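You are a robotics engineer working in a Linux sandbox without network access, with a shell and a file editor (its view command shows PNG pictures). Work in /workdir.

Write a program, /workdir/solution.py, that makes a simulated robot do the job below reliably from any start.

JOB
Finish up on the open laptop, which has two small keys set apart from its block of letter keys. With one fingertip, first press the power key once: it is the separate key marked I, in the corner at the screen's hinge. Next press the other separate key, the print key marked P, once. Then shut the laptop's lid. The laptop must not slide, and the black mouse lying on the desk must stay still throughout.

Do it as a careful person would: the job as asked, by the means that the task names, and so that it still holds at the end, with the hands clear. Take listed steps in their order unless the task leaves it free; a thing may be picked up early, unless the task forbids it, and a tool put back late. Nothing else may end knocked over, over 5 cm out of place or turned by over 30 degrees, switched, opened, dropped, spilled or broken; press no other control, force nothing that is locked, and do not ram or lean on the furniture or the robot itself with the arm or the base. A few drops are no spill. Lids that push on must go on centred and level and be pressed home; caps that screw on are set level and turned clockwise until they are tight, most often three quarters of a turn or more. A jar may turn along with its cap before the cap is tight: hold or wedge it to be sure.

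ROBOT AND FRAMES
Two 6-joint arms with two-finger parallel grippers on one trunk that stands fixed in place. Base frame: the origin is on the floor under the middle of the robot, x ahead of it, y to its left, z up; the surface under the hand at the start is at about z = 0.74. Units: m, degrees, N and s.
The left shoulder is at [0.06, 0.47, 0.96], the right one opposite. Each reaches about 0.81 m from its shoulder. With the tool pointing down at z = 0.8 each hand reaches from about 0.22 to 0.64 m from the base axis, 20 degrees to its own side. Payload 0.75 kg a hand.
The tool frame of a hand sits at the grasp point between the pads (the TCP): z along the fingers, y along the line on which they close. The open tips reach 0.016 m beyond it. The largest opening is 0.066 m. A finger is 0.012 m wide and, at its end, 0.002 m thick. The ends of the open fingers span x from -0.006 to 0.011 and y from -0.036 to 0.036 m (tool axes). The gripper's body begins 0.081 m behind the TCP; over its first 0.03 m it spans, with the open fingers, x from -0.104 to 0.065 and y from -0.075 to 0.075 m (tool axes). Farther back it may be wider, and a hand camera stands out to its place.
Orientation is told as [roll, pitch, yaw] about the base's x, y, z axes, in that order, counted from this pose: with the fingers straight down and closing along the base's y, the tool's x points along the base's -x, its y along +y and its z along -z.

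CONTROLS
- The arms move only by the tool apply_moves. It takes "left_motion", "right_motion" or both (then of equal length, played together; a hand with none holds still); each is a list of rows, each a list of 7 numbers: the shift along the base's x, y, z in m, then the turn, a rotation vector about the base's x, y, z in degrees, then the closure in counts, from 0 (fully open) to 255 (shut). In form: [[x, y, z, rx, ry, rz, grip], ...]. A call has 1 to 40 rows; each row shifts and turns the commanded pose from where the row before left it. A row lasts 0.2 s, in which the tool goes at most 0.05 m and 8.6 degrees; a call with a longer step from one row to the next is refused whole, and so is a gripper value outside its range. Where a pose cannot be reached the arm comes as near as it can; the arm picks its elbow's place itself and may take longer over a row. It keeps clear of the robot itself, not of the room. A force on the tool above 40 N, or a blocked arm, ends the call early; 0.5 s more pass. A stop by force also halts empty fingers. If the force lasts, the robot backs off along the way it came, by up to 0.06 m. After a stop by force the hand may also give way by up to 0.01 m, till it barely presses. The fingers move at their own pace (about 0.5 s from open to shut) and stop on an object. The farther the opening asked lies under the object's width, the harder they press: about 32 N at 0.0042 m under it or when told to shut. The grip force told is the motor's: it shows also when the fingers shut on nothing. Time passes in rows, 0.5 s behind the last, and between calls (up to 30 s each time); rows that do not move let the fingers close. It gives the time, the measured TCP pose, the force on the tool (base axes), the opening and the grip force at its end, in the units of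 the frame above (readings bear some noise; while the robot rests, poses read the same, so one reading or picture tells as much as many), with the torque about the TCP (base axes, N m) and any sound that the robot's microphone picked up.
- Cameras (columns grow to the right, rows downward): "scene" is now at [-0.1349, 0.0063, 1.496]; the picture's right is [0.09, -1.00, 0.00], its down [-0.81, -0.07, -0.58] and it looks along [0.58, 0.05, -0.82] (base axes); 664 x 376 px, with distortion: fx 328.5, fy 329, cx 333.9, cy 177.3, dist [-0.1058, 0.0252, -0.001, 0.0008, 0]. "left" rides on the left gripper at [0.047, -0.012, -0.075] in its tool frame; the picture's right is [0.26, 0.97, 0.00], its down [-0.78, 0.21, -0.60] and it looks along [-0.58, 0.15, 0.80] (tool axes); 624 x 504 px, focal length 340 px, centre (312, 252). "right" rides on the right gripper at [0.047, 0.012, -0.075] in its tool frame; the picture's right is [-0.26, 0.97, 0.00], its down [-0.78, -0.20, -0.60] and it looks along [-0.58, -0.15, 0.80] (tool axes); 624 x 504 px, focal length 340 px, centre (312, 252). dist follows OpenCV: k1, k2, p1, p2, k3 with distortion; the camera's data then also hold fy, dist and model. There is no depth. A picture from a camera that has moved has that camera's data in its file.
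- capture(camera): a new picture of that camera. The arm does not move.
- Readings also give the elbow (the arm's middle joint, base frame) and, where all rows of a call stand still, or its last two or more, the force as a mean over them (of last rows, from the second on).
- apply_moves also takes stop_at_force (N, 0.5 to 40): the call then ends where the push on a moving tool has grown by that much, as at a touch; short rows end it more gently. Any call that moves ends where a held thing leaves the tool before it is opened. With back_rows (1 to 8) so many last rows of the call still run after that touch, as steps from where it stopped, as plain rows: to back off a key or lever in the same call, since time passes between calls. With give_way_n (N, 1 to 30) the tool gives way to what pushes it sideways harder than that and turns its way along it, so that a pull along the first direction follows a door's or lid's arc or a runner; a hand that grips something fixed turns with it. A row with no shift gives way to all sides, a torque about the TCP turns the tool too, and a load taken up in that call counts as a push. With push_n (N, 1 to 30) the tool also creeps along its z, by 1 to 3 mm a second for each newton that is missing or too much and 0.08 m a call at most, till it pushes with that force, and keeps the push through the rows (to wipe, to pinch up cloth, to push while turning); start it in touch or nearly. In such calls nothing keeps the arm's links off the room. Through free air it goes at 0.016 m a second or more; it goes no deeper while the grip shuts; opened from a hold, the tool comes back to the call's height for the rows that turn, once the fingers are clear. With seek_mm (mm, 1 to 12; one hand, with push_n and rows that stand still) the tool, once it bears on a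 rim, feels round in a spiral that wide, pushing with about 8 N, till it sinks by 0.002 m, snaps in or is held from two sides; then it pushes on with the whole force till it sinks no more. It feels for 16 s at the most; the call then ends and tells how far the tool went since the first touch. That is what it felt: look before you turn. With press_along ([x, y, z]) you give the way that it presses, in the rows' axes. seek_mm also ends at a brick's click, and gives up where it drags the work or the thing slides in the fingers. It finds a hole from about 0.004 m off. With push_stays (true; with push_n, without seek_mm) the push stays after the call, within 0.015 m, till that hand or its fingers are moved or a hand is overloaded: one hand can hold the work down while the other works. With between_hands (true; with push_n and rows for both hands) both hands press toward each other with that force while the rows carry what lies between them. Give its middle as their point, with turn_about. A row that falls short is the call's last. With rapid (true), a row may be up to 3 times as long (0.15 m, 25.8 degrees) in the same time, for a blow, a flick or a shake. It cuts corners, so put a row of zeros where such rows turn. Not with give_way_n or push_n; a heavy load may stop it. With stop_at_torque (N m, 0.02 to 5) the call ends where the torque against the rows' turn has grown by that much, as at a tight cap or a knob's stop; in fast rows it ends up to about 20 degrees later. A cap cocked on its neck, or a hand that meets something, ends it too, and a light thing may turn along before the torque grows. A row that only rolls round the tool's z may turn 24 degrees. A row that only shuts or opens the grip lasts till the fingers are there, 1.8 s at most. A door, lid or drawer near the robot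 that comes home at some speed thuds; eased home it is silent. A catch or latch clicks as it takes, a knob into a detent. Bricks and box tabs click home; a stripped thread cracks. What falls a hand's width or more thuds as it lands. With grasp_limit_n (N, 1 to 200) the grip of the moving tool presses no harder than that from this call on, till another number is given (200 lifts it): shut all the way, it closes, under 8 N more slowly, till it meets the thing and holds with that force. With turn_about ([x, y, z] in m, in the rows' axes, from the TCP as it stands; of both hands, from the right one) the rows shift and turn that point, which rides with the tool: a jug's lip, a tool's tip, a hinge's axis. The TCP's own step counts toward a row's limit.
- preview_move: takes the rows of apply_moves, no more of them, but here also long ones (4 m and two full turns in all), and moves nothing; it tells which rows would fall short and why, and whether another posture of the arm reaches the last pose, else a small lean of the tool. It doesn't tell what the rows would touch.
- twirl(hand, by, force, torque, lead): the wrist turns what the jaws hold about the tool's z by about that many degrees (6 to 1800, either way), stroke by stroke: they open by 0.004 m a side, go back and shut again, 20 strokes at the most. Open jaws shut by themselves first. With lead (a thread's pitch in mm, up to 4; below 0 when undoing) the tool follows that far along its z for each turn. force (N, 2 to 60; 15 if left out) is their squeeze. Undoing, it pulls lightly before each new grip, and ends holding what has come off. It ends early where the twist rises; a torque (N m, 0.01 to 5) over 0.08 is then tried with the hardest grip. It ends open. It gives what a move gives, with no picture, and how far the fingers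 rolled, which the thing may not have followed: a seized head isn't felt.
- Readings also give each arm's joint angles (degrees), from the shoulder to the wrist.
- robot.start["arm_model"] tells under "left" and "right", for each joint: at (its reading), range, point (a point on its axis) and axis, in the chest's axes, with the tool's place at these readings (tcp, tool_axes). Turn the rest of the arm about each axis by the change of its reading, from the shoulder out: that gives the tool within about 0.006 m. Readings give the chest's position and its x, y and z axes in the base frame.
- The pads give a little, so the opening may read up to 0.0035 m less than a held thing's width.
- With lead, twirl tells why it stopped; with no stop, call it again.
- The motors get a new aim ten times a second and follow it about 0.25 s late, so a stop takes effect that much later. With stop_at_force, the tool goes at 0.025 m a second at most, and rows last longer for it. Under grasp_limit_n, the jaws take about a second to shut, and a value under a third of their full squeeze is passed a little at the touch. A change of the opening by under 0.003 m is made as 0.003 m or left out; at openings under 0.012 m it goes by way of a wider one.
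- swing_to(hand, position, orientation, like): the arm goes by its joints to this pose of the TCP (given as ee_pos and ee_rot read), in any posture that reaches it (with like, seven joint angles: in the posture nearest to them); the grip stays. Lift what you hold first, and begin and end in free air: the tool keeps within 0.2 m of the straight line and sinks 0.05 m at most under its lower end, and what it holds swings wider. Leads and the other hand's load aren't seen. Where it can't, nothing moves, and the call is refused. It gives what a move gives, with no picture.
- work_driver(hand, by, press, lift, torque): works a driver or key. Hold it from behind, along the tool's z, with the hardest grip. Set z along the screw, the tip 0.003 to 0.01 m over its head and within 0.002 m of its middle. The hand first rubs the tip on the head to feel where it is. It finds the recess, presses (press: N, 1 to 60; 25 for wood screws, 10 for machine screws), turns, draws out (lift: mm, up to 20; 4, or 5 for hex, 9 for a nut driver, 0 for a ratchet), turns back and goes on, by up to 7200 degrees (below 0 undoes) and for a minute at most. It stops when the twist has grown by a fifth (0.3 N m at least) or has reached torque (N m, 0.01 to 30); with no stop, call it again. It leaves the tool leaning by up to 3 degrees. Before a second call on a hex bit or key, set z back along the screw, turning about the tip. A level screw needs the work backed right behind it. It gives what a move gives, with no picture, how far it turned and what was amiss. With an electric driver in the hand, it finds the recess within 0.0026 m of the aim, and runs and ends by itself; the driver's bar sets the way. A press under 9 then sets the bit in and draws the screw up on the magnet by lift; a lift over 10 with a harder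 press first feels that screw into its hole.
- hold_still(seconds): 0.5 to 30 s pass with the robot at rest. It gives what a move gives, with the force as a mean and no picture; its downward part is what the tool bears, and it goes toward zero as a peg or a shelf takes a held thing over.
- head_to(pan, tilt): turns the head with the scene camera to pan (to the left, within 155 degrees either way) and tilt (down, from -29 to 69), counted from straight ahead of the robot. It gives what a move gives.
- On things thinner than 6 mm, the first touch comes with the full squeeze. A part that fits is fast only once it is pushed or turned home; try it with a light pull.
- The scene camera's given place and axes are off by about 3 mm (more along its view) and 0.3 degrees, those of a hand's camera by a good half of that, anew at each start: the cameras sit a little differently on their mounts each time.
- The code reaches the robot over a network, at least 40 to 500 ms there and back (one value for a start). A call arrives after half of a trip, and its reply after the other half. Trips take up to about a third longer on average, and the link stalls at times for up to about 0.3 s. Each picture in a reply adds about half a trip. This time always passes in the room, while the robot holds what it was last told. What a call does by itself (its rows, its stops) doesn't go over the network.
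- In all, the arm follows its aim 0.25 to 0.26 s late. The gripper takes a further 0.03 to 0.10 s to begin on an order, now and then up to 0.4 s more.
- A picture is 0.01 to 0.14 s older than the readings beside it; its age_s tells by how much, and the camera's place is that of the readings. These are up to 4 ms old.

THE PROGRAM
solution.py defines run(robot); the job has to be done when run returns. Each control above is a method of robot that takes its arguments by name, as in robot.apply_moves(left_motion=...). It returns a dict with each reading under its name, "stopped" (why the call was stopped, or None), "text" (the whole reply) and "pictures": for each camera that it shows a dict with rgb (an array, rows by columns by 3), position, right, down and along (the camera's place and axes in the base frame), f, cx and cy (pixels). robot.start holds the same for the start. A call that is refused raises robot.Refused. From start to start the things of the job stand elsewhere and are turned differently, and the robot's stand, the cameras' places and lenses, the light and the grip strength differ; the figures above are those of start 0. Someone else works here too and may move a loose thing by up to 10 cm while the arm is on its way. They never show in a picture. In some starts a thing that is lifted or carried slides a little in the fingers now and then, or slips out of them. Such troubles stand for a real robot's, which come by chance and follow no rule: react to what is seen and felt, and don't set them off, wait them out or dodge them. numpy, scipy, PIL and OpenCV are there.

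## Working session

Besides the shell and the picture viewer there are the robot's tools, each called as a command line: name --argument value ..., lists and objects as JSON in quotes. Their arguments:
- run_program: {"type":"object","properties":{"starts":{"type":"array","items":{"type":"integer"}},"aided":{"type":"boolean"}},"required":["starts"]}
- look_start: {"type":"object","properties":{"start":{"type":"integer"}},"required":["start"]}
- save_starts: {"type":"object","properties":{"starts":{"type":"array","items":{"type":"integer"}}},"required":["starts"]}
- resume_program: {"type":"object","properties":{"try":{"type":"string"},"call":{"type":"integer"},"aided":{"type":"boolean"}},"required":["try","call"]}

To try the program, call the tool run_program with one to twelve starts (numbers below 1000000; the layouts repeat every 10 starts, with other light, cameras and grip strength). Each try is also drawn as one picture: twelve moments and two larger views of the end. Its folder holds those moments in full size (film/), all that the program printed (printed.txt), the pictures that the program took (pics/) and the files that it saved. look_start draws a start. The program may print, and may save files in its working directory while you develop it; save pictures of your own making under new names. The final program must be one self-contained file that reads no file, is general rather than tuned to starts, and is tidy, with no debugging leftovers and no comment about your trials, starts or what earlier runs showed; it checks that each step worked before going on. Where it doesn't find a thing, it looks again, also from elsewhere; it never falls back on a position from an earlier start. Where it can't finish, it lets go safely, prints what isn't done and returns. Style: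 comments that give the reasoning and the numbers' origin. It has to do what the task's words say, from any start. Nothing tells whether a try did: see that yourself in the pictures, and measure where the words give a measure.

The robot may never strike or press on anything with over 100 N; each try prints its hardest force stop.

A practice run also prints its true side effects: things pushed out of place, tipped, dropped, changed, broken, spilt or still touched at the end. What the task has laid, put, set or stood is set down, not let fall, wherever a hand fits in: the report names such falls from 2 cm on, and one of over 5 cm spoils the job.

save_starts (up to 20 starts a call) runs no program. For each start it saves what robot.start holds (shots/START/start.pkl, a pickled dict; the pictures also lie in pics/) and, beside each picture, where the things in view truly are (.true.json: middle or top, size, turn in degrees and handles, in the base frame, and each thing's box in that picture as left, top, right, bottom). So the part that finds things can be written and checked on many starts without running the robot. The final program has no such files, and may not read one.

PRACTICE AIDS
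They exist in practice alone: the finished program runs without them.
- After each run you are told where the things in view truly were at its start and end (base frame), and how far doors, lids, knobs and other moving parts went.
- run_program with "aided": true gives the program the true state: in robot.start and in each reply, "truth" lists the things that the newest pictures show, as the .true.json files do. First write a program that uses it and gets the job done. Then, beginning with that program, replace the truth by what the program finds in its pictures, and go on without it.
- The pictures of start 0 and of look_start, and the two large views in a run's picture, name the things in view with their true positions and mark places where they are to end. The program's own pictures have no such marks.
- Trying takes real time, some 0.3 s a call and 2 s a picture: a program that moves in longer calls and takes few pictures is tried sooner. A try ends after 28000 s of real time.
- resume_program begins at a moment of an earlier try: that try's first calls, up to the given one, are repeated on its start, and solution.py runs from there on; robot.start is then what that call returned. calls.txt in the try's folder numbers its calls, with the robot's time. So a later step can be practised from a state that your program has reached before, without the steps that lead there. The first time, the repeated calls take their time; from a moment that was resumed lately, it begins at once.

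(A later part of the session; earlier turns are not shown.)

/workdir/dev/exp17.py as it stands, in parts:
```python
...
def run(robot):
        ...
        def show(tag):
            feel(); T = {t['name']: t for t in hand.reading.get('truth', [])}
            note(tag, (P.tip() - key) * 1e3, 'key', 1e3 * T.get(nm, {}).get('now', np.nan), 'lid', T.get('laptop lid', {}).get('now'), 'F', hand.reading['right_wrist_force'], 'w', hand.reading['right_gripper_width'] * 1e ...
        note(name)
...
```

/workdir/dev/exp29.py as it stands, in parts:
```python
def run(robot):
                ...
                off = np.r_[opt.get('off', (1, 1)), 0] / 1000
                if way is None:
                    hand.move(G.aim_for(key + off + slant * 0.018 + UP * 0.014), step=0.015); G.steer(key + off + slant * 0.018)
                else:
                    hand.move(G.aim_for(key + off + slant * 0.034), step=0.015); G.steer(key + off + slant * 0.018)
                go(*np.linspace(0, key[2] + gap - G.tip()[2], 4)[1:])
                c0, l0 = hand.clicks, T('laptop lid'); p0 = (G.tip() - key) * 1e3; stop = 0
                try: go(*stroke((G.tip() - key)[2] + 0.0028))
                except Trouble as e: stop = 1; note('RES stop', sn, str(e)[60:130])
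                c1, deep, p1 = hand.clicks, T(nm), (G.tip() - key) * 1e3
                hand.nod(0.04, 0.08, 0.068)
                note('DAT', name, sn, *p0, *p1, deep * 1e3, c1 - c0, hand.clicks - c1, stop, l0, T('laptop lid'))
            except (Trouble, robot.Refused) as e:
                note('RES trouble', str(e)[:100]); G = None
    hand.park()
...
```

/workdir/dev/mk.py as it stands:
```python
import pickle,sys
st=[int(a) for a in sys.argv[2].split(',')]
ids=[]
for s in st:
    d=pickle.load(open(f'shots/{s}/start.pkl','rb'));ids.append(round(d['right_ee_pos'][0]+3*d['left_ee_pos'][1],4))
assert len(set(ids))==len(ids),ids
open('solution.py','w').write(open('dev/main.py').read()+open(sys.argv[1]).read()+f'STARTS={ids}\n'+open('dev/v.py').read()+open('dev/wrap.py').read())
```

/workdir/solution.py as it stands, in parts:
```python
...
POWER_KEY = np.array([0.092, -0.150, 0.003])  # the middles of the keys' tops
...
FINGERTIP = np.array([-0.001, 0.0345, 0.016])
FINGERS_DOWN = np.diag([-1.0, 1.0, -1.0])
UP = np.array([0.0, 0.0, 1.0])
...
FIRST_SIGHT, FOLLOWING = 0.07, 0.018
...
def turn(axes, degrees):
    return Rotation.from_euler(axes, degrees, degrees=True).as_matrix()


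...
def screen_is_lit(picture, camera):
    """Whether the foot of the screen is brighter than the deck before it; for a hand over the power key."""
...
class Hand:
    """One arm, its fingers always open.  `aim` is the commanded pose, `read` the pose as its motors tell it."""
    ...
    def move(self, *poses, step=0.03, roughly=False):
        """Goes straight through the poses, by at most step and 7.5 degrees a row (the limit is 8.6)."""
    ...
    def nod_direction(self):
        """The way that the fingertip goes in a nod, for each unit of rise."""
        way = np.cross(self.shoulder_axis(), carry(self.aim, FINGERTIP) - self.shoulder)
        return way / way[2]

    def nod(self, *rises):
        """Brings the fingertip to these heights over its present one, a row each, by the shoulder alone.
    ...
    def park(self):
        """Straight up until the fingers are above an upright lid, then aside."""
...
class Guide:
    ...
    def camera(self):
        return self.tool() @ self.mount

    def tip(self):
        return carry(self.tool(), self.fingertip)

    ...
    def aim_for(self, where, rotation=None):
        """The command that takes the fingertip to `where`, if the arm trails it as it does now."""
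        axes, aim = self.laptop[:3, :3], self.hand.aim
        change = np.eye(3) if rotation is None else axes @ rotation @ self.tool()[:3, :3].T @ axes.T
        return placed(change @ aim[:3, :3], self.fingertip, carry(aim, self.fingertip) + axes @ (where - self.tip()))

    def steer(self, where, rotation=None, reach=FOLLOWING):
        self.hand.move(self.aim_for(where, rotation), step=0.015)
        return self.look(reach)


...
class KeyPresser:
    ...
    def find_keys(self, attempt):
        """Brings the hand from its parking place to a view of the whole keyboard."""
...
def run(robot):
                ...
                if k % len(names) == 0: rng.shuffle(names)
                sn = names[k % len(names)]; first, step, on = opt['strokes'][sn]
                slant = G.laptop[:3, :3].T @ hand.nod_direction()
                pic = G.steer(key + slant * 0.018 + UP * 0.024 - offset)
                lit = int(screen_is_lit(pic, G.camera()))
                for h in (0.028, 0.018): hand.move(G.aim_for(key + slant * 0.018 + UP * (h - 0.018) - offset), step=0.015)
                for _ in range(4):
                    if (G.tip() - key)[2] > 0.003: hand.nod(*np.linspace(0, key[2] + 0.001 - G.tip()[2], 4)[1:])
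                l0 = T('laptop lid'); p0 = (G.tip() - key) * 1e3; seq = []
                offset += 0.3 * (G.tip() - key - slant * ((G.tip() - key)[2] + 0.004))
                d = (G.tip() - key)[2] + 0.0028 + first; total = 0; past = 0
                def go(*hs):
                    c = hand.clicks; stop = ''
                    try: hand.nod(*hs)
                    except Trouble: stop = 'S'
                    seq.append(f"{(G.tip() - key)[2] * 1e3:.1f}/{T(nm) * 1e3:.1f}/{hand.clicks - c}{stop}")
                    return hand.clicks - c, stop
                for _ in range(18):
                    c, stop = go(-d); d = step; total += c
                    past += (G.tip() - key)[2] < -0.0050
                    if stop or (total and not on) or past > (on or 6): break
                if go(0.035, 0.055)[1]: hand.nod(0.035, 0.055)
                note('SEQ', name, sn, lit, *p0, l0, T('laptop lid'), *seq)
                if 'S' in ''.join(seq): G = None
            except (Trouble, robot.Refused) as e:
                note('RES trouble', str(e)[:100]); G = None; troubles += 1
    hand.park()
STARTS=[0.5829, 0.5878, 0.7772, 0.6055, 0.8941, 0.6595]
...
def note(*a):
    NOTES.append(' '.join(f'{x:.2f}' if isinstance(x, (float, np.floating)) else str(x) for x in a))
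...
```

```bash
cd /workdir; cat > dev/seq.py <<'E'
import sys,numpy as np,collections
A=collections.defaultdict(collections.Counter); H=collections.defaultdict(collections.Counter); odd=[]
for f in sys.argv[1:]:
    L=[l.split() for l in open(f+'/notes.txt') if l.startswith(('SEQ','RES'))]
    for i,r in enumerate(L):
        if r[0]=='RES': A['trouble'][' '.join(r[2:8])]+=1; continue
        seq=[s.split('/') for s in r[9:]]; z=[float(s[0]) for s in seq]; c=[int(s[2].rstrip('S')) for s in seq]
        n=sum(c); nxt=L[i+1] if i+1<len(L) and L[i+1][0]=='SEQ' and L[i+1][1]==r[1]=='I' else None
        wrong=nxt is not None and (int(nxt[3])-int(r[3])-n)%2==1
        for k in (r[1]+' '+r[2].rstrip('b').replace('C2','C'),'~'+f[-7:]):
            a=A[k]; a['n']+=1; a['none']+=n==0; a['multi']+=n>1; a['up']+=c[-1]>0; a['stop']+='S' in ''.join(r[9:]); a['parity']+=wrong; a['steps']+=len(c)-1
        if (n>1 and r[2]!='S') or wrong: odd.append(' '.join([f[-2:],r[2],'W' if wrong else '',*r[9:][-4:]]))
        got=0
        for j in range(1,len(c)-1):
            got+=c[j-1]
            if r[2][0] in 'SC':
                b=(int(np.floor(-z[j]/.6)),got>0); H[b]['n']+=1; H[b][c[j]]+=1; 
                if seq[j][1]!='nan': H[b]['d']+=float(seq[j][1]); H[b]['nd']+=1
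for k in sorted(A): print(k,dict(A[k]))
for k in sorted(H):
    h=H[k]
    if h['n']>9: print('z %.1f'%(-.6*k[0]-.3),'after' if k[1] else 'before',h['n'],'1:',h[1],'2+:',h['n']-h[0]-h[1],'depth %.1f'%(h['d']/max(1,h['nd'])))
print(*odd[:45],sep='\n')
E
python dev/seq.py runs/030_*
```

```text
I C {'n': 140, 'none': 19, 'multi': 15, 'up': 6, 'stop': 2, 'parity': 30, 'steps': 836}
I H2 {'n': 141, 'none': 20, 'multi': 16, 'up': 2, 'stop': 6, 'parity': 22, 'steps': 516}
I H3 {'n': 139, 'none': 21, 'multi': 17, 'up': 7, 'stop': 8, 'parity': 26, 'steps': 408}
I S {'n': 70, 'none': 13, 'multi': 9, 'up': 0, 'stop': 2, 'parity': 12, 'steps': 1020}
trouble {'the right arm fell short (out': 7, 'the right arm fell short (stopped': 2}
~_start1 {'n': 84, 'none': 0, 'multi': 11, 'up': 5, 'stop': 0, 'parity': 15, 'steps': 384}
~_start3 {'n': 84, 'none': 0, 'multi': 12, 'up': 3, 'stop': 0, 'parity': 20, 'steps': 381}
~_start4 {'n': 84, 'none': 19, 'multi': 7, 'up': 2, 'stop': 0, 'parity': 21, 'steps': 483}
~_start5 {'n': 70, 'none': 54, 'multi': 7, 'up': 0, 'stop': 18, 'parity': 6, 'steps': 808}
~_start7 {'n': 84, 'none': 0, 'multi': 8, 'up': 2, 'stop': 0, 'parity': 17, 'steps': 360}
~_start8 {'n': 84, 'none': 0, 'multi': 12, 'up': 3, 'stop': 0, 'parity': 11, 'steps': 364}
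z -1.5 before 17 1: 0 2+: 0 depth 0.2
z -2.1 before 70 1: 0 2+: 0 depth 0.2
z -2.7 before 161 1: 1 2+: 0 depth 0.2
z -3.3 before 199 1: 25 2+: 0 depth 0.6
z -3.9 before 167 1: 46 2+: 2 depth 0.7
z -3.9 after 31 1: 1 2+: 0 depth 2.0
z -4.5 before 262 1: 49 2+: 4 depth 0.6
z -4.5 after 138 1: 0 2+: 0 depth 2.3
z -5.1 before 109 1: 34 2+: 5 depth 0.8
z -5.1 after 209 1: 3 2+: 0 depth 2.4
z -5.7 before 42 1: 9 2+: 0 depth 0.6
z -5.7 after 123 1: 0 2+: 0 depth 3.0
z -6.3 before 41 1: 0 2+: 1 depth 0.1
z -6.3 after 41 1: 1 2+: 0 depth 3.0
z -6.9 before 23 1: 0 2+: 0 depth 0.4
t1 C2 W -2.1/0.0/0 -3.3/0.9/0 -4.3/2.0/1 25.6/-0.0/0
t1 S W -5.7/3.0/0 -5.7/3.0/0 -5.7/3.0/0 21.6/-0.0/0
t1 C  -3.1/0.8/0 -3.9/1.5/0 -4.4/2.3/1 23.3/-0.0/1
t1 C2 W -3.0/0.5/0 -4.4/1.7/0 -4.9/2.1/1 24.2/-0.0/0
t1 C W -2.8/nan/0 -3.0/nan/0 -4.7/nan/1 23.0/nan/0
t1 H2b  -4.4/nan/1 24.7/nan/1
t1 H3  -3.9/1.8/1 24.0/-0.0/1
t1 C2 W -2.6/nan/0 -2.7/nan/0 -4.7/nan/1 22.1/nan/0
t1 C  -2.6/nan/0 -3.5/nan/0 -5.0/nan/2 21.9/nan/0
t1 H2b W -4.2/nan/1 25.0/nan/0
t1 C2 W -3.6/nan/0 -3.6/nan/0 -4.1/nan/1 27.0/nan/0
t1 H3 W -4.2/nan/0 -4.1/nan/0 -5.5/nan/1 24.7/nan/0
t1 S W -5.9/nan/0 -5.8/nan/0 -5.9/nan/0 19.7/nan/0
t1 S W -6.1/nan/0 -6.2/nan/0 -6.2/nan/0 17.9/nan/0
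t1 C W -2.9/nan/0 -3.0/nan/0 -4.2/nan/1 22.6/nan/0
t1 H3 W -4.1/nan/0 -5.2/nan/1 20.8/nan/0
t1 H2 W -3.2/nan/0 -3.7/nan/0 -5.0/nan/1 20.4/nan/0
t1 C2 W -3.2/nan/0 -4.0/nan/0 -5.0/nan/1 22.0/nan/1
t1 H2b W -4.6/nan/0 -4.6/nan/0 -6.1/nan/2 19.5/nan/0
t1 H3b  -5.1/nan/1 21.7/nan/1
t3 S W -5.2/nan/0 -5.2/nan/0 -5.1/nan/0 19.7/nan/0
t3 C2 W -3.1/nan/0 -3.5/nan/0 -4.4/nan/1 22.7/nan/0
t3 H3 W -3.8/nan/1 25.0/nan/0
t3 H2 W -2.9/nan/1 26.8/nan/0
t3 H2 W -3.5/nan/0 -4.8/nan/1 23.1/nan/0
t3 S W -5.2/nan/0 -5.2/nan/0 -5.1/nan/0 17.9/nan/0
t3 C W -1.9/nan/0 -2.1/nan/0 -3.1/nan/1 26.1/nan/0
t3 H3  -3.7/nan/2 27.6/nan/1
t3 H2b W -4.0/nan/1 25.2/nan/0
t3 H3b W -3.2/nan/0 -4.7/nan/1 22.3/nan/0
t3 C2  -2.0/nan/0 -2.4/nan/0 -3.1/nan/1 25.6/nan/1
t3 H3b W -2.6/nan/1 24.2/nan/0
t3 H3 W -4.3/nan/1 22.5/nan/0
t3 H2b  -3.5/nan/2 26.1/nan/0
t3 C2 W -3.0/nan/0 -3.3/nan/1 24.1/nan/0
t3 H3b W -3.9/nan/2 23.5/nan/0
t3 H2b W -1.8/nan/0 -4.0/nan/2 23.8/nan/0
t3 C W -1.9/nan/0 -2.2/nan/0 -3.6/nan/1 25.3/nan/0
t3 H2  -2.3/nan/0 -4.8/nan/2 22.6/nan/0
t3 H3  -4.3/nan/2 23.7/nan/0
t3 C  -3.0/nan/0 -3.4/nan/0 -5.2/nan/2 25.2/nan/0
t3 H3b W -3.2/nan/1 24.6/nan/0
t3 C2 W -1.9/nan/0 -3.0/nan/0 -3.8/nan/1 24.0/nan/0
t3 C2 W -2.3/nan/0 -2.8/nan/0 -4.7/nan/2 27.2/nan/0
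t3 H2b W -3.0/nan/0 -4.4/nan/1 25.5/nan/0
```

```bash
cd /workdir && grep -E "^(SEQ|RES|STOPPED|EXC)" runs/030_start5/notes.txt | awk '{ if ($1=="SEQ") {n=NF; print $2,$3,$4,$5,$6,$7,$8,$9,"|",$10,$11,"..",$(n-1),$n} else print substr($0,1,70)}' | sed -n 10,26p; echo; grep -E "^(SEQ|RES|STOPPED|EXC)" runs/030_start4/notes.txt | awk '{ if ($1=="SEQ") {n=NF; print $2,$3,$4,$5,$6,$7,$8,$9,"|",$10,$11,"..",$(n-1),$n} else print substr($0,1,70)}' | sed -n 1,14p; ls runs/030_start5/pics | head -5;  ls runs/030_start5/pics | wc -l
```

```text
STOPPED stopped in row 1 (right hand): the force on the tool passed it
I S 1 -1.04 -2.68 0.87 101.40 101.20 | -3.2/-0.0/0 -3.8/-0.0/0 .. -6.0/-0.0/0S 32.8/-0.0/0
I H3 1 -0.16 0.62 2.20 101.20 102.30 | -4.8/2.2/2 20.6/-0.0/0 .. -4.8/2.2/2 20.6/-0.0/0
STOPPED stopped in row 1 (right hand): the force on the tool passed it
I H3b 1 -0.84 -5.01 -3.21 102.30 102.20 | -4.0/0.4/0 -4.6/1.2/0 .. -5.5/1.4/0S 33.2/-0.0/0
I C 0 -0.03 2.22 1.26 102.20 102.40 | -1.7/-0.0/0 -1.7/-0.0/0 .. -4.6/2.7/1 22.2/-0.0/0
I H2 1 0.41 -0.54 -1.39 102.40 102.40 | -1.8/0.0/0 -1.8/0.3/0 .. -4.4/2.2/2 24.6/-0.0/0
STOPPED stopped in row 1 (right hand): the force on the tool passed it
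I C2 1 0.59 -1.59 1.30 102.40 102.40 | -3.8/0.8/0 -3.9/0.9/0 .. -4.6/1.3/0S 31.1/-0.0/0
I C 1 1.68 0.15 0.36 102.40 102.50 | -1.5/0.0/0 -1.7/0.2/0 .. -4.2/2.6/1 24.7/-0.0/0
I H2b 0 -0.14 -1.22 -1.37 102.50 102.60 | -4.1/1.3/0 -4.8/2.0/1 .. -4.8/2.0/1 25.3/-0.0/0
I H3b 1 -1.20 0.04 2.66 102.60 102.40 | -5.0/0.8/0 -5.0/0.9/0 .. -5.4/1.0/0 6.8/-0.0/0
I S 1 -0.37 -2.67 0.73 102.40 102.60 | -2.4/-0.0/0 -3.2/-0.0/0 .. -5.6/0.6/0 21.5/-0.0/0
I H3 1 1.32 2.54 0.32 102.60 102.60 | -3.5/1.5/0 -4.6/2.3/1 .. -4.6/2.3/1 21.6/-0.0/0
I C2 0 -0.79 -3.98 -1.71 102.60 102.70 | -2.5/-0.0/0 -3.5/0.2/0 .. -5.0/1.0/0 8.7/-0.0/0
I H2 0 -1.13 -2.21 -0.80 102.70 102.80 | -1.6/-0.0/0 -4.1/0.7/0 .. -4.8/0.9/0 0.3/-0.0/0
STOPPED stopped in row 1 (right hand): the force on the tool passed it

I C2 0 -0.13 -0.07 1.86 100.20 100.30 | -1.3/-0.0/0 -2.3/0.0/0 .. -5.3/3.0/1 14.1/-0.0/0
I H2b 1 -3.33 -4.57 -0.53 100.30 100.90 | -4.1/nan/0 -4.8/nan/0 .. -5.2/nan/1 21.5/nan/0
I H2 0 -3.03 0.92 -0.37 100.90 101.40 | -3.6/nan/0 -4.3/nan/0 .. -5.8/nan/1 18.9/nan/0
I H3 1 -2.87 -1.74 -1.09 101.40 102.00 | -3.3/nan/0 -4.9/nan/1 .. -4.9/nan/1 14.1/nan/0
I S 0 -2.01 -1.31 1.07 102.00 102.10 | -2.2/-0.0/0 -2.9/0.2/0 .. -6.3/3.0/0 14.3/-0.0/0
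I H3b 1 0.28 -0.54 0.89 102.10 103.10 | -4.2/nan/0 -4.5/nan/1 .. -4.5/nan/1 17.9/nan/0
I C 0 -1.30 -0.88 0.29 103.10 103.20 | -2.8/nan/0 -4.8/nan/0 .. -5.7/nan/1 20.2/nan/0
I C 1 -0.64 0.43 -0.17 103.20 103.50 | -1.1/nan/0 -2.4/nan/0 .. -5.2/nan/2 14.9/nan/0
I H2b 1 -2.86 1.14 2.49 103.50 103.70 | -3.3/nan/0 -3.7/nan/1 .. -3.7/nan/1 18.3/nan/0
I H3b 0 0.82 -0.16 2.00 103.70 104.10 | -4.1/nan/1 14.0/nan/0 .. -4.1/nan/1 14.0/nan/0
I H3 1 -1.82 -1.29 0.58 104.10 104.50 | -4.7/2.4/1 19.4/-0.0/0 .. -4.7/2.4/1 19.4/-0.0/0
I H2 0 -0.60 -0.66 2.35 104.50 105.00 | -3.4/nan/0 -4.4/nan/1 .. -4.4/nan/1 20.0/nan/0
I S 0 0.11 0.07 2.67 105.00 104.80 | -3.2/nan/0 -3.5/nan/0 .. -5.9/nan/0 10.3/nan/0
I C2 1 -0.55 -0.03 0.05 104.80 105.00 | -3.1/0.7/0 -3.2/0.7/0 .. -4.8/2.2/1 17.9/-0.0/1
000_left.json
000_left.png
000_right.json
000_right.png
000_scene.json
646
```

```bash
cd /workdir && python - <<'E'
import glob,cv2,numpy as np
fs=sorted(glob.glob('runs/030_start1/pics/*_right.png'),key=lambda f:int(f.split('/')[-1].split('_')[0]))
L=[l.split() for l in open('runs/030_start1/notes.txt') if l.startswith('SEQ')]
fs=fs[-len(L):]
ims=[]
for f,r in list(zip(fs,L))[:24]:
    im=cv2.resize(cv2.imread(f),(208,168)); c=''.join(s.split('/')[2] for s in r[9:])
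    cv2.putText(im,f'{r[3]} {r[2]}',(2,140),0,.5,(0,255,255),1);cv2.putText(im,c,(2,160),0,.5,(0,255,255),1); ims.append(im)
cv2.imwrite('dev/t.png',np.vstack([np.hstack(ims[i:i+6]) for i in range(0,24,6)]))
E
```

```text
(no output)
```

View /workdir/dev/t.png

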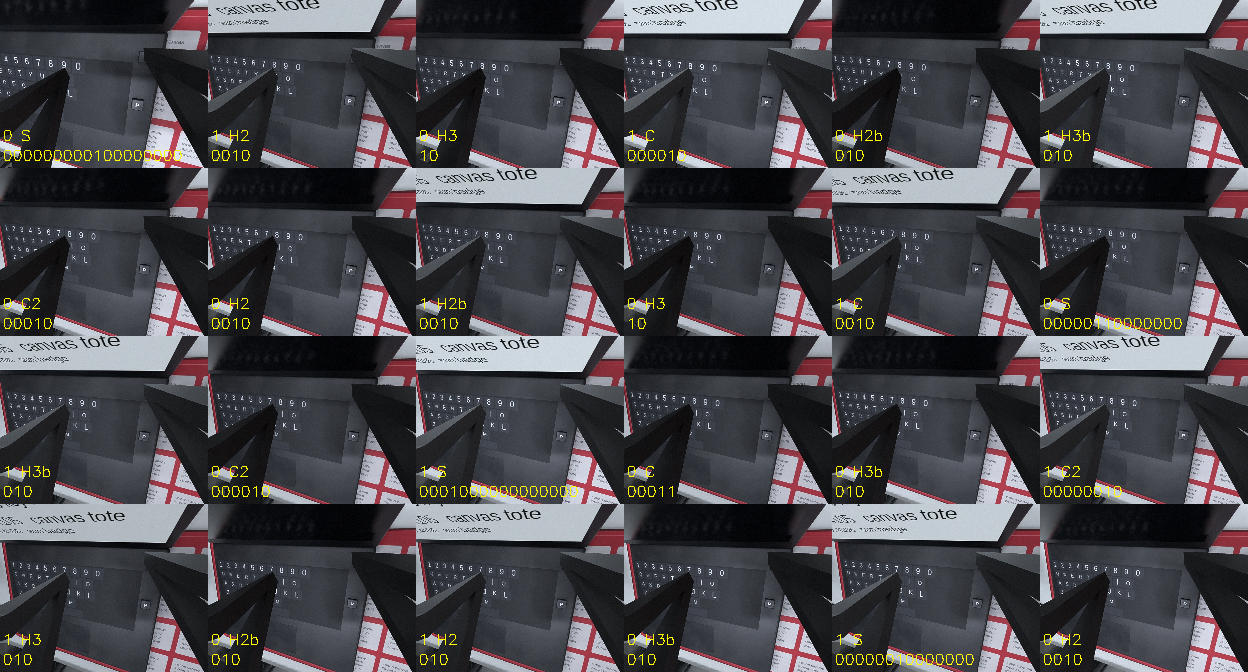

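```bash
cd /workdir/dev/toy && cat > col2.py <<'E'
import mujoco, numpy as np, sys
from scipy.spatial.transform import Rotation as Ro
rng=np.random.default_rng(0)
def s(v): return ' '.join(map(str,np.ravel(v)))
V0=np.array([[x,y,z] for z,xs,ys in ((0,(-.002,.008),(0,.002)),(-.021,(-.011,.0105),(0,.016)),(-.09,(-.02,.02),(0,.03))) for x in xs for y in ys])
def rounded(V,r,n):
    u=rng.normal(size=(n,3)); u/=np.linalg.norm(u,axis=1)[:,None]
    return (V[:,None]+r*u).reshape(-1,3)
B=np.array([[x,y,z] for x in(-.006,.006) for y in (0,.002) for z in (0,-.024)])
K=np.array([[x,y,z] for x in(-.007,.007) for y in (-.007,.007) for z in (0,-.006)])
for fn,V in (('round',rounded(V0,.0008,60)),('box',B),('plain',V0)):
  for kn,k in (('box','<geom type="box" size=".007 .007 .003" pos="0 0 -.003"/>'),('kmesh','<geom type="mesh" mesh="k"/>')):
   for margin in (0,.001):
    g='<geom type="box" size=".006 .001 .012" pos="0 .001 -.012"/>' if fn=='box' else '<geom type="mesh" mesh="f"/>'
    m=mujoco.MjModel.from_xml_string(f'''<mujoco><default><geom margin="{margin}"/></default><asset><mesh name="f" vertex="{s(V)}"/><mesh name="k" vertex="{s(K)}"/></asset>
    <worldbody><body pos=".47 -.07 .762" euler="0.01 0.02 -90"><joint type="slide"/>{k}</body><body><freejoint/>{g}</body></worldbody></mujoco>''')
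    d=mujoco.MjData(m); bad=miss=tilt=0; N=30000; worst=0
    Rs=Ro.from_euler('xyz',np.array([12,-25,12])+rng.normal(0,2,(N,3)),degrees=True)*Ro.from_matrix(np.diag([1,-1,-1.])); M=Rs.as_matrix(); Q=Rs.as_quat()[:,[3,0,1,2]]
    for i in range(N):
        P=V@M[i].T; low=P[P[:,2].argmin()]
        pen=10**rng.uniform(-5,-2.5)
        d.qpos[1:4]=np.array([.47,-.07,.762])+[*rng.uniform(-.003,.003,2),-pen]-low; d.qpos[4:8]=Q[i]
        mujoco.mj_kinematics(m,d); mujoco.mj_collision(m,d)
        if d.ncon==0: miss+=pen>2e-5
        elif d.contact.dist.min()<-pen-2e-4: bad+=1; worst=min(worst,d.contact.dist.min())
        elif abs(d.contact.frame[:,2]).min()<.9: tilt+=1
    print(fn,kn,margin,'bad',bad,'miss',miss,'tilt',tilt,'worst',worst)
E
python col2.py
```

```text
round box 0 bad 0 miss 0 tilt 0 worst 0
round box 0.001 bad 0 miss 0 tilt 0 worst 0
round kmesh 0 bad 0 miss 0 tilt 0 worst 0
round kmesh 0.001 bad 0 miss 0 tilt 1 worst 0
box box 0 bad 0 miss 0 tilt 0 worst 0
box box 0.001 bad 0 miss 0 tilt 0 worst 0
box kmesh 0 bad 0 miss 0 tilt 0 worst 0
box kmesh 0.001 bad 0 miss 0 tilt 0 worst 0
plain box 0 bad 0 miss 0 tilt 0 worst 0
plain box 0.001 bad 0 miss 0 tilt 0 worst 0
plain kmesh 0 bad 0 miss 0 tilt 0 worst 0
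plain kmesh 0.001 bad 0 miss 0 tilt 0 worst 0
```

```bash
cd /workdir && cat > dev/exp31.py <<'E'

def run(robot):
    GRIP = [0]; raw = robot.apply_moves
    robot.apply_moves = lambda **k: raw(**{n: [r[:6] + [GRIP[0] if n[0] == 'r' else 0] for r in v] if n.endswith('motion') else v for n, v in k.items()})
    hands = left, hand = Hand(robot, "left"), Hand(robot, "right")
    for h in hands:
        h.park()
    P = KeyPresser(hand); P.find_keys(0); G = P.guide
    VARIANTS = PLAN[STARTS.index(round(robot.start['right_ee_pos'][0] + 3 * robot.start['left_ee_pos'][1], 4))]
    rng = np.random.default_rng(int(robot.start['right_ee_pos'][0] * 1e4))
    def T(n, k='now', d=np.nan): return {t['name']: t for t in robot.last.get('truth', [])}.get(n, {}).get(k, d)
    troubles = 0; key = POWER_KEY; fresh = True; offset = np.zeros(3); names = list(VARIANTS['strokes'])
    for k in range(VARIANTS['count']):
        if troubles > 3: break
        try:
            if G is None:
                GRIP[0] = 0; hand.park(); P.find_keys(0); G = P.guide; fresh = True
            if k % len(names) == 0: rng.shuffle(names)
            sn = names[k % len(names)]; opt = VARIANTS['strokes'][sn]
            ROT = turn("xyz", opt.get('rot', [12, -25, 12])) @ turn("z", 180) @ FINGERS_DOWN
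            GRIP[0] = opt.get('grip', 0)
            if fresh: G.steer(key + [-0.04, 0, 0.14], ROT, FIRST_SIGHT); G.steer(key + [-0.012, 0, 0.075], ROT)
            else: hand.move(G.aim_for(key + [-0.012, 0, 0.075], ROT), step=0.02)
            G.fingertip = FINGERTIP - [0, (0.0659 - robot.last['right_gripper_width']) / 2, 0]
            robot.log[:] = robot.log[-1:]; fresh = False
            slant = G.laptop[:3, :3].T @ hand.nod_direction()
            pic = G.steer(key + slant * 0.021 + UP * 0.024 - offset)
            lit = int(screen_is_lit(pic, G.camera()))
            hand.move(G.aim_for(key + slant * 0.021 + UP * 0.010 - offset), step=0.015)
            G.steer(key + slant * 0.021 - offset)
            for _ in range(3):
                if (G.tip() - key)[2] > 0.004: hand.nod(*np.linspace(0, key[2] + 0.002 - G.tip()[2], 4)[1:])
            l0 = T('laptop lid'); p0 = (G.tip() - key) * 1e3
            miss = G.tip() - key - slant * ((G.tip() - key)[2] + 0.003); offset += 0.3 * miss
            c0 = hand.clicks; stop = 0
            if norm(miss) < 0.0045 and p0[2] > -1.5:
                try: hand.nod(*opt['go']((G.tip() - key)[2] + 0.0028))
                except Trouble: stop = 1
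            else: sn = 'skip'
            c1, p1 = hand.clicks, (G.tip() - key) * 1e3
            try: hand.nod(0.035, 0.055)
            except Trouble: stop = 2; hand.nod(0.035, 0.055)
            note('PAR', sn, lit, c1 - c0, hand.clicks - c1, stop, l0, T('laptop lid'), *p0, *p1)
            if stop: note('RES stop'); G = None
        except (Trouble, robot.Refused) as e:
            note('RES trouble', str(e)[:100]); G = None; troubles += 1
    GRIP[0] = 0; hand.park()
def slow(over, step=0.001): return lambda now: np.linspace(0, -now - over, max(1, int(round((now + over) / step))) + 1)[1:]
def fast(over): return lambda now: [-now - over]
def tap(over): return lambda now: [-now - over, 0.01]
E
cat > dev/v.py <<'E'
S = dict(f9=dict(go=fast(0.009)), f9g=dict(go=fast(0.009), grip=24), v25=dict(go=slow(0.008, 0.005)), slowg=dict(go=slow(0.007), grip=24),
         f15=dict(go=fast(0.015)), f9r=dict(go=fast(0.009), rot=[24, -20, 8]))
PLAN = [dict(strokes=S, count=90)] * 12
E
cat > dev/par.py <<'E'
import sys,numpy as np,collections
A=collections.defaultdict(collections.Counter)
for f in sys.argv[1:]:
    L=[l.split() for l in open(f+'/notes.txt') if l.startswith(('PAR','RES'))]
    for i,r in enumerate(L):
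        if r[0]=='RES':
            if r[1]!='stop': A['trouble'][' '.join(r[2:8])]+=1
            continue
        nx=[q for q in L[i+1:i+3] if q[0]=='PAR']
        if not nx: continue
        lit,c,u,stop=map(int,r[2:6]); flip=int(nx[0][2])!=lit; l0,l1=map(float,r[6:8])
        for k in (r[1],'~'+f.split('start')[1]):
            a=A[k]
            if r[1]=='skip': a['skip']+=1; a['skipflip']+=flip; continue
            a['n']+=1; a['GOOD']+=c+u==1 and flip; a['none']+=c+u==0; a['multi']+=c+u>1; a['silent2']+=c+u==1 and not flip; a['multiflip']+=c+u>1 and flip
            a['noneflip']+=c+u==0 and flip; a['up']+=u>0; a['stop']+=stop>0
            if l0<104 and c: a['dl']+=round(100*(l1-l0)); a['ndl']+=1
for k in sorted(A):
    a=A[k]; dl=a.pop('dl',0)/max(1,a.pop('ndl',0)); print(k,' '.join(f'{n} {v}' for n,v in a.items() if v),'dlid %.0f'%dl)
E
python dev/mk.py dev/exp31.py 1,11,21,31,4,14,24,34,9,19,29,39 && python -c "import ast;ast.parse(open('solution.py').read())"
```

```text
(no output)
```

run_program --starts '[1,11,21,31,4,14,24,34,9,19,29,39]' --aided true

```text
start 1: the program ran to its end; ended at 874 s after 844 calls; force stops 0; side effects: none; picture: runs/031_start1/film.png
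truly, at the start (base frame, m): laptop power key middle [0.472, -0.07, 0.759], slid to -0.0 (shut 0.0, open 0.003); laptop print key middle [0.41, -0.07, 0.759], slid to -0.0 (shut 0.0, open 0.003); laptop lid middle [0.524, 0.08, 0.88], turned to 100.2 degrees (shut 0.0, open 105.0); mouse middle [0.467, -0.17, 0.76], turned 19.0 degrees; desk mat middle [0.38, 0.0, 0.741], turned -90.0 degrees; laptop middle [0.38, 0.08, 0.751], turned -90.0 degrees
truly, at the end (base frame, m): laptop print key middle [0.409, -0.077, 0.759], slid to -0.0 (shut 0.0, open 0.003); laptop lid middle [0.534, 0.072, 0.878], turned to 104.9 degrees (shut 0.0, open 105.0); mouse middle [0.467, -0.184, 0.76], turned 15.0 degrees; brush water cup middle [0.515, -0.365, 0.781], turned 0.0 degrees; newspaper middle [0.56, 0.52, 0.896], its own corners [[0.436, 0.712, 0.896], [0.429, 0.332, 0.896], [0.684, 0.328, 0.897], [0.691, 0.708, 0.897]], 100% lying open
truly, parts that move: laptop power key slides from 0 (shut) to 3 (open) mm: -0 at the start, -0 to 3 on the way, -0 at the end; laptop print key slides from 0 (shut) to 3 (open) mm: -0 at the start, -0 to -0 on the way, -0 at the end; laptop lid turns from 0 (shut) to 105 (open) degrees: 100.2 at the start, 100.2 to 105 on the way, 104.9 at the end

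start 11: the program ran to its end; ended at 1098 s after 841 calls; force stops 0; side effects: none; picture: runs/031_start11/film.png
truly, at the start (base frame, m): laptop power key middle [0.472, -0.07, 0.759], slid to -0.0 (shut 0.0, open 0.003); laptop print key middle [0.41, -0.07, 0.759], slid to -0.0 (shut 0.0, open 0.003); laptop lid middle [0.524, 0.08, 0.88], turned to 100.2 degrees (shut 0.0, open 105.0); mouse middle [0.467, -0.17, 0.76], turned 19.0 degrees; desk mat middle [0.38, 0.0, 0.741], turned -90.0 degrees; laptop middle [0.38, 0.08, 0.751], turned -90.0 degrees; laptop cord middle [0.513, 0.225, 0.745]
truly, at the end (base frame, m): laptop power key middle [0.469, -0.079, 0.759], slid to -0.0 (shut 0.0, open 0.003); laptop print key middle [0.407, -0.078, 0.759], slid to -0.0 (shut 0.0, open 0.003); laptop lid middle [0.533, 0.069, 0.878], turned to 105.0 degrees (shut 0.0, open 105.0); mouse middle [0.465, -0.184, 0.76], turned 15.0 degrees; brush water cup middle [0.515, -0.365, 0.781], turned 0.0 degrees; newspaper middle [0.56, 0.52, 0.896], its own corners [[0.436, 0.712, 0.896], [0.429, 0.332, 0.896], [0.684, 0.328, 0.897], [0.691, 0.708, 0.897]], 100% lying open
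truly, parts that move: laptop power key slides from 0 (shut) to 3 (open) mm: -0 at the start, -0 to 3 on the way, -0 at the end; laptop print key slides from 0 (shut) to 3 (open) mm: -0 at the start, -0 to -0 on the way, -0 at the end; laptop lid turns from 0 (shut) to 105 (open) degrees: 100.2 at the start, 100.2 to 105 on the way, 105 at the end

start 21: the program ran to its end; ended at 813 s after 839 calls; force stops 0; side effects: none; picture: runs/031_start21/film.png
truly, at the start (base frame, m): laptop power key middle [0.472, -0.07, 0.759], slid to -0.0 (shut 0.0, open 0.003); laptop print key middle [0.41, -0.07, 0.759], slid to -0.0 (shut 0.0, open 0.003); laptop lid middle [0.524, 0.08, 0.88], turned to 100.2 degrees (shut 0.0, open 105.0); mouse middle [0.467, -0.17, 0.76], turned 19.0 degrees; laptop middle [0.38, 0.08, 0.751], turned -90.0 degrees; desk mat middle [0.38, 0.0, 0.741], turned -90.0 degrees; laptop cord middle [0.513, 0.225, 0.745]
truly, at the end (base frame, m): laptop power key middle [0.471, -0.078, 0.759], slid to -0.0 (shut 0.0, open 0.003); laptop print key middle [0.409, -0.077, 0.759], slid to -0.0 (shut 0.0, open 0.003); laptop lid middle [0.534, 0.072, 0.878], turned to 105.0 degrees (shut 0.0, open 105.0); mouse middle [0.467, -0.183, 0.76], turned 17.0 degrees; brush water cup middle [0.515, -0.365, 0.781], turned 0.0 degrees; newspaper middle [0.56, 0.52, 0.896], its own corners [[0.436, 0.712, 0.896], [0.429, 0.332, 0.896], [0.684, 0.328, 0.897], [0.691, 0.708, 0.897]], 100% lying open; gift box lid middle [0.31, -0.59, 0.764], turned -82.0 degrees
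truly, parts that move: laptop power key slides from 0 (shut) to 3 (open) mm: -0 at the start, -0 to 3 on the way, -0 at the end; laptop print key slides from 0 (shut) to 3 (open) mm: -0 at the start, -0 to -0 on the way, -0 at the end; laptop lid turns from 0 (shut) to 105 (open) degrees: 100.2 at the start, 100.2 to 105 on the way, 105 at the end

start 31: the program ran to its end; ended at 783 s after 843 calls; force stops 0; side effects: none; picture: runs/031_start31/film.png
truly, at the start (base frame, m): laptop power key middle [0.472, -0.07, 0.759], slid to -0.0 (shut 0.0, open 0.003); laptop print key middle [0.41, -0.07, 0.759], slid to -0.0 (shut 0.0, open 0.003); laptop lid middle [0.524, 0.08, 0.88], turned to 100.2 degrees (shut 0.0, open 105.0); mouse middle [0.467, -0.17, 0.76], turned 19.0 degrees; laptop middle [0.38, 0.08, 0.751], turned -90.0 degrees; desk mat middle [0.38, 0.0, 0.741], turned -90.0 degrees
truly, at the end (base frame, m): laptop power key middle [0.469, -0.079, 0.759], slid to -0.0 (shut 0.0, open 0.003); laptop print key middle [0.407, -0.078, 0.759], slid to -0.0 (shut 0.0, open 0.003); laptop lid middle [0.531, 0.07, 0.878], turned to 104.0 degrees (shut 0.0, open 105.0); mouse middle [0.461, -0.182, 0.76], turned 16.0 degrees; brush water cup middle [0.515, -0.365, 0.781], turned 0.0 degrees; newspaper middle [0.56, 0.52, 0.896], its own corners [[0.436, 0.712, 0.896], [0.429, 0.332, 0.896], [0.684, 0.328, 0.897], [0.691, 0.708, 0.897]], 100% lying open
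truly, parts that move: laptop power key slides from 0 (shut) to 3 (open) mm: -0 at the start, -0 to 3 on the way, -0 at the end; laptop print key slides from 0 (shut) to 3 (open) mm: -0 at the start, -0 to -0 on the way, -0 at the end; laptop lid turns from 0 (shut) to 105 (open) degrees: 100.2 at the start, 100.2 to 105 on the way, 104 at the end

start 4: the program ran to its end; ended at 827 s after 832 calls; force stops 0; side effects: none; picture: runs/031_start4/film.png
truly, at the start (base frame, m): laptop power key middle [0.522, -0.07, 0.759], slid to -0.0 (shut 0.0, open 0.003); laptop print key middle [0.46, -0.07, 0.759], slid to -0.0 (shut 0.0, open 0.003); laptop lid middle [0.574, 0.08, 0.88], turned to 100.2 degrees (shut 0.0, open 105.0); mouse middle [0.501, -0.194, 0.76], turned 63.0 degrees; laptop middle [0.43, 0.08, 0.751], turned -90.0 degrees; desk mat middle [0.43, 0.0, 0.741], turned -90.0 degrees
truly, at the end (base frame, m): laptop lid middle [0.583, 0.069, 0.878], turned to 105.0 degrees (shut 0.0, open 105.0); mouse middle [0.495, -0.207, 0.76], turned 63.0 degrees
truly, parts that move: laptop power key slides from 0 (shut) to 3 (open) mm: -0 at the start, -0 to 3 on the way, -0 at the end; laptop print key slides from 0 (shut) to 3 (open) mm: -0 at the start, -0 to -0 on the way, -0 at the end; laptop lid turns from 0 (shut) to 105 (open) degrees: 100.2 at the start, 100.2 to 105 on the way, 105 at the end

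start 14: the program ran to its end; ended at 978 s after 849 calls; force stops 0; side effects: none; picture: runs/031_start14/film.png
truly, at the start (base frame, m): laptop power key middle [0.522, -0.07, 0.759], slid to -0.0 (shut 0.0, open 0.003); laptop print key middle [0.46, -0.07, 0.759], slid to -0.0 (shut 0.0, open 0.003); laptop lid middle [0.574, 0.08, 0.88], turned to 100.2 degrees (shut 0.0, open 105.0); mouse middle [0.501, -0.194, 0.76], turned 63.0 degrees; laptop middle [0.43, 0.08, 0.751], turned -90.0 degrees; desk mat middle [0.43, 0.0, 0.741], turned -90.0 degrees; laptop cord middle [0.563, 0.225, 0.745]
truly, at the end (base frame, m): laptop lid middle [0.585, 0.071, 0.878], turned to 105.0 degrees (shut 0.0, open 105.0); mouse middle [0.501, -0.206, 0.76], turned 61.0 degrees
truly, parts that move: laptop power key slides from 0 (shut) to 3 (open) mm: -0 at the start, -0 to 3 on the way, -0 at the end; laptop print key slides from 0 (shut) to 3 (open) mm: -0 at the start, -0 to -0 on the way, -0 at the end; laptop lid turns from 0 (shut) to 105 (open) degrees: 100.2 at the start, 100.2 to 105 on the way, 105 at the end

start 24: the program ran to its end; ended at 815 s after 842 calls; force stops 0; side effects: none; picture: runs/031_start24/film.png
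truly, at the start (base frame, m): laptop power key middle [0.522, -0.07, 0.759], slid to -0.0 (shut 0.0, open 0.003); laptop print key middle [0.46, -0.07, 0.759], slid to -0.0 (shut 0.0, open 0.003); laptop lid middle [0.574, 0.08, 0.88], turned to 100.2 degrees (shut 0.0, open 105.0); mouse middle [0.501, -0.194, 0.76], turned 63.0 degrees; laptop middle [0.43, 0.08, 0.751], turned -90.0 degrees; desk mat middle [0.43, 0.0, 0.741], turned -90.0 degrees
truly, at the end (base frame, m): laptop lid middle [0.585, 0.072, 0.878], turned to 104.9 degrees (shut 0.0, open 105.0); mouse middle [0.5, -0.202, 0.76], turned 61.0 degrees
truly, parts that move: laptop power key slides from 0 (shut) to 3 (open) mm: -0 at the start, -0 to 3 on the way, -0 at the end; laptop print key slides from 0 (shut) to 3 (open) mm: -0 at the start, -0 to -0 on the way, -0 at the end; laptop lid turns from 0 (shut) to 105 (open) degrees: 100.2 at the start, 100.2 to 105 on the way, 104.9 at the end

start 34: the program ran to its end; ended at 981 s after 854 calls; force stops 1, the hardest at 40 N; side effects: none; picture: runs/031_start34/film.png
truly, at the start (base frame, m): laptop power key middle [0.522, -0.07, 0.759], slid to -0.0 (shut 0.0, open 0.003); laptop print key middle [0.46, -0.07, 0.759], slid to -0.0 (shut 0.0, open 0.003); laptop lid middle [0.574, 0.08, 0.88], turned to 100.2 degrees (shut 0.0, open 105.0); mouse middle [0.501, -0.194, 0.76], turned 63.0 degrees; laptop middle [0.43, 0.08, 0.751], turned -90.0 degrees; desk mat middle [0.43, 0.0, 0.741], turned -90.0 degrees; laptop cord middle [0.563, 0.225, 0.745]
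truly, at the end (base frame, m): laptop print key middle [0.456, -0.079, 0.759], slid to -0.0 (shut 0.0, open 0.003); laptop lid middle [0.584, 0.068, 0.878], turned to 105.0 degrees (shut 0.0, open 105.0); mouse middle [0.495, -0.207, 0.76], turned 60.0 degrees
truly, parts that move: laptop power key slides from 0 (shut) to 3 (open) mm: -0 at the start, -0 to 3 on the way, -0 at the end; laptop print key slides from 0 (shut) to 3 (open) mm: -0 at the start, -0 to -0 on the way, -0 at the end; laptop lid turns from 0 (shut) to 105 (open) degrees: 100.2 at the start, 100.2 to 105 on the way, 105 at the end; card reader cancel key slides from 0 (shut) to 3 (open) mm: -0 at the start, -0 to -0 on the way, -0 at the end; card reader zero key slides from 0 (shut) to 3 (open) mm: -0 at the start, -0 to -0 on the way, -0 at the end; card reader seven key slides from 0 (shut) to 3 (open) mm: -0 at the start, -0 to -0 on the way, -0 at the end; card reader eight key slides from 0 (shut) to 3 (open) mm: -0 at the start, -0 to -0 on the way, -0 at the end; card reader nine key slides from 0 (shut) to 3 (open) mm: -0 at the start, -0 to -0 on the way, -0 at the end

start 9: the program ran to its end; ended at 777 s after 848 calls; force stops 1, the hardest at 40 N; side effects: none; picture: runs/031_start9/film.png
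truly, at the start (base frame, m): laptop power key middle [0.472, -0.07, 0.759], slid to -0.0 (shut 0.0, open 0.003); laptop print key middle [0.41, -0.07, 0.759], slid to -0.0 (shut 0.0, open 0.003); laptop lid middle [0.524, 0.08, 0.88], turned to 100.2 degrees (shut 0.0, open 105.0); mouse middle [0.482, -0.222, 0.76], turned -8.0 degrees; laptop middle [0.38, 0.08, 0.751], turned -90.0 degrees; desk mat middle [0.38, 0.0, 0.741], turned -90.0 degrees
truly, at the end (base frame, m): laptop print key middle [0.411, -0.078, 0.759], slid to -0.0 (shut 0.0, open 0.003); laptop lid middle [0.534, 0.073, 0.878], turned to 105.0 degrees (shut 0.0, open 105.0); mouse middle [0.479, -0.239, 0.76], turned -9.0 degrees; brush water cup middle [0.515, -0.365, 0.781], turned 0.0 degrees; newspaper middle [0.56, 0.52, 0.896], its own corners [[0.436, 0.712, 0.896], [0.429, 0.332, 0.896], [0.684, 0.328, 0.897], [0.691, 0.708, 0.897]], 100% lying open
truly, parts that move: laptop power key slides from 0 (shut) to 3 (open) mm: -0 at the start, -0 to 3 on the way, -0 at the end; laptop print key slides from 0 (shut) to 3 (open) mm: -0 at the start, -0 to -0 on the way, -0 at the end; laptop lid turns from 0 (shut) to 105 (open) degrees: 100.2 at the start, 100.2 to 105 on the way, 105 at the end

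start 19: the program ran to its end; ended at 912 s after 830 calls; force stops 0; side effects: none; picture: runs/031_start19/film.png
truly, at the start (base frame, m): laptop power key middle [0.472, -0.07, 0.759], slid to -0.0 (shut 0.0, open 0.003); laptop print key middle [0.41, -0.07, 0.759], slid to -0.0 (shut 0.0, open 0.003); laptop lid middle [0.524, 0.08, 0.88], turned to 100.2 degrees (shut 0.0, open 105.0); mouse middle [0.482, -0.222, 0.76], turned -8.0 degrees; laptop middle [0.38, 0.08, 0.751], turned -90.0 degrees; desk mat middle [0.38, 0.0, 0.741], turned -90.0 degrees; laptop cord middle [0.513, 0.225, 0.745]
truly, at the end (base frame, m): laptop print key middle [0.41, -0.078, 0.759], slid to -0.0 (shut 0.0, open 0.003); laptop lid middle [0.535, 0.071, 0.878], turned to 105.0 degrees (shut 0.0, open 105.0); mouse middle [0.483, -0.238, 0.76], turned -10.0 degrees; brush water cup middle [0.515, -0.365, 0.781], turned 0.0 degrees; newspaper middle [0.56, 0.52, 0.896], its own corners [[0.436, 0.712, 0.896], [0.429, 0.332, 0.896], [0.684, 0.328, 0.897], [0.691, 0.708, 0.897]], 100% lying open
truly, parts that move: laptop power key slides from 0 (shut) to 3 (open) mm: -0 at the start, -0 to 3 on the way, -0 at the end; laptop print key slides from 0 (shut) to 3 (open) mm: -0 at the start, -0 to -0 on the way, -0 at the end; laptop lid turns from 0 (shut) to 105 (open) degrees: 100.2 at the start, 100.2 to 105 on the way, 105 at the end

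start 29: the program ran to its end; ended at 899 s after 837 calls; force stops 0; side effects: none; picture: runs/031_start29/film.png
truly, at the start (base frame, m): laptop power key middle [0.472, -0.07, 0.759], slid to -0.0 (shut 0.0, open 0.003); laptop print key middle [0.41, -0.07, 0.759], slid to -0.0 (shut 0.0, open 0.003); laptop lid middle [0.524, 0.08, 0.88], turned to 100.2 degrees (shut 0.0, open 105.0); mouse middle [0.482, -0.222, 0.76], turned -8.0 degrees; laptop middle [0.38, 0.08, 0.751], turned -90.0 degrees; desk mat middle [0.38, 0.0, 0.741], turned -90.0 degrees; laptop cord middle [0.513, 0.225, 0.745]
truly, at the end (base frame, m): laptop print key middle [0.41, -0.077, 0.759], slid to -0.0 (shut 0.0, open 0.003); laptop lid middle [0.535, 0.072, 0.878], turned to 105.0 degrees (shut 0.0, open 105.0); mouse middle [0.486, -0.236, 0.76], turned -9.0 degrees; brush water cup middle [0.515, -0.365, 0.781], turned 0.0 degrees; newspaper middle [0.56, 0.52, 0.896], its own corners [[0.436, 0.712, 0.896], [0.429, 0.332, 0.896], [0.684, 0.328, 0.897], [0.691, 0.708, 0.897]], 100% lying open
truly, parts that move: laptop power key slides from 0 (shut) to 3 (open) mm: -0 at the start, -0 to 3 on the way, -0 at the end; laptop print key slides from 0 (shut) to 3 (open) mm: -0 at the start, -0 to -0 on the way, -0 at the end; laptop lid turns from 0 (shut) to 105 (open) degrees: 100.2 at the start, 100.2 to 105 on the way, 105 at the end; card reader nine key slides from 0 (shut) to 3 (open) mm: -0 at the start, -0 to -0 on the way, -0 at the end

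start 39: the program ran to its end; ended at 854 s after 862 calls; force stops 2, the hardest at 40 N; side effects: none; picture: runs/031_start39/film.png
truly, at the start (base frame, m): laptop power key middle [0.472, -0.07, 0.759], slid to -0.0 (shut 0.0, open 0.003); laptop print key middle [0.41, -0.07, 0.759], slid to -0.0 (shut 0.0, open 0.003); laptop lid middle [0.524, 0.08, 0.88], turned to 100.2 degrees (shut 0.0, open 105.0); mouse middle [0.482, -0.222, 0.76], turned -8.0 degrees; laptop middle [0.38, 0.08, 0.751], turned -90.0 degrees; desk mat middle [0.38, 0.0, 0.741], turned -90.0 degrees
truly, at the end (base frame, m): laptop print key middle [0.41, -0.077, 0.759], slid to -0.0 (shut 0.0, open 0.003); laptop lid middle [0.534, 0.073, 0.878], turned to 105.0 degrees (shut 0.0, open 105.0); mouse middle [0.482, -0.234, 0.76], turned -13.0 degrees; brush water cup middle [0.515, -0.365, 0.781], turned 0.0 degrees; newspaper middle [0.56, 0.52, 0.896], its own corners [[0.436, 0.712, 0.896], [0.429, 0.332, 0.896], [0.684, 0.328, 0.897], [0.691, 0.708, 0.897]], 100% lying open
truly, parts that move: laptop power key slides from 0 (shut) to 3 (open) mm: -0 at the start, -0 to 3 on the way, -0 at the end; laptop print key slides from 0 (shut) to 3 (open) mm: -0 at the start, -0 to -0 on the way, -0 at the end; laptop lid turns from 0 (shut) to 105 (open) degrees: 100.2 at the start, 100.2 to 105 on the way, 105 at the end
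```

```bash
cd /workdir; python dev/par.py runs/031_*
```

```text
f15 n 165 GOOD 143 multi 14 silent2 8 multiflip 5 stop 2 dlid 56
f9 n 160 GOOD 130 multi 22 silent2 8 multiflip 11 stop 1 dlid 29
f9g n 163 GOOD 139 multi 13 silent2 11 multiflip 4 stop 1 dlid 59
f9r n 162 GOOD 133 multi 18 silent2 11 multiflip 3 dlid 34
skip skip 99 dlid 0
slowg n 160 GOOD 122 multi 29 silent2 9 multiflip 8 up 1 dlid 49
trouble the keys are not where they 3 dlid 0
v25 n 156 GOOD 124 none 1 multi 18 silent2 13 multiflip 7 noneflip 1 dlid 43
~1 n 82 GOOD 72 multi 8 silent2 2 multiflip 3 skip 6 dlid 41
~11 n 84 GOOD 72 multi 7 silent2 5 multiflip 4 skip 5 dlid 39
~14 n 70 GOOD 54 none 1 multi 5 silent2 10 multiflip 3 noneflip 1 skip 18 dlid 44
~19 n 87 GOOD 71 multi 13 silent2 3 multiflip 5 skip 2 dlid 56
~21 n 83 GOOD 74 multi 7 silent2 2 multiflip 3 skip 6 dlid 32
~24 n 81 GOOD 65 multi 12 silent2 4 multiflip 3 skip 8 dlid 55
~29 n 87 GOOD 72 multi 10 silent2 5 multiflip 3 skip 2 dlid 54
~31 n 85 GOOD 65 multi 14 silent2 6 multiflip 3 skip 4 dlid 40
~34 n 75 GOOD 63 multi 9 silent2 3 multiflip 4 up 1 stop 1 skip 13 dlid 55
~39 n 83 GOOD 72 multi 8 silent2 3 stop 2 skip 6 dlid 43
~4 n 69 GOOD 53 multi 7 silent2 9 multiflip 2 skip 20 dlid 56
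~9 n 80 GOOD 58 multi 14 silent2 8 multiflip 5 stop 1 skip 9 dlid 54
```

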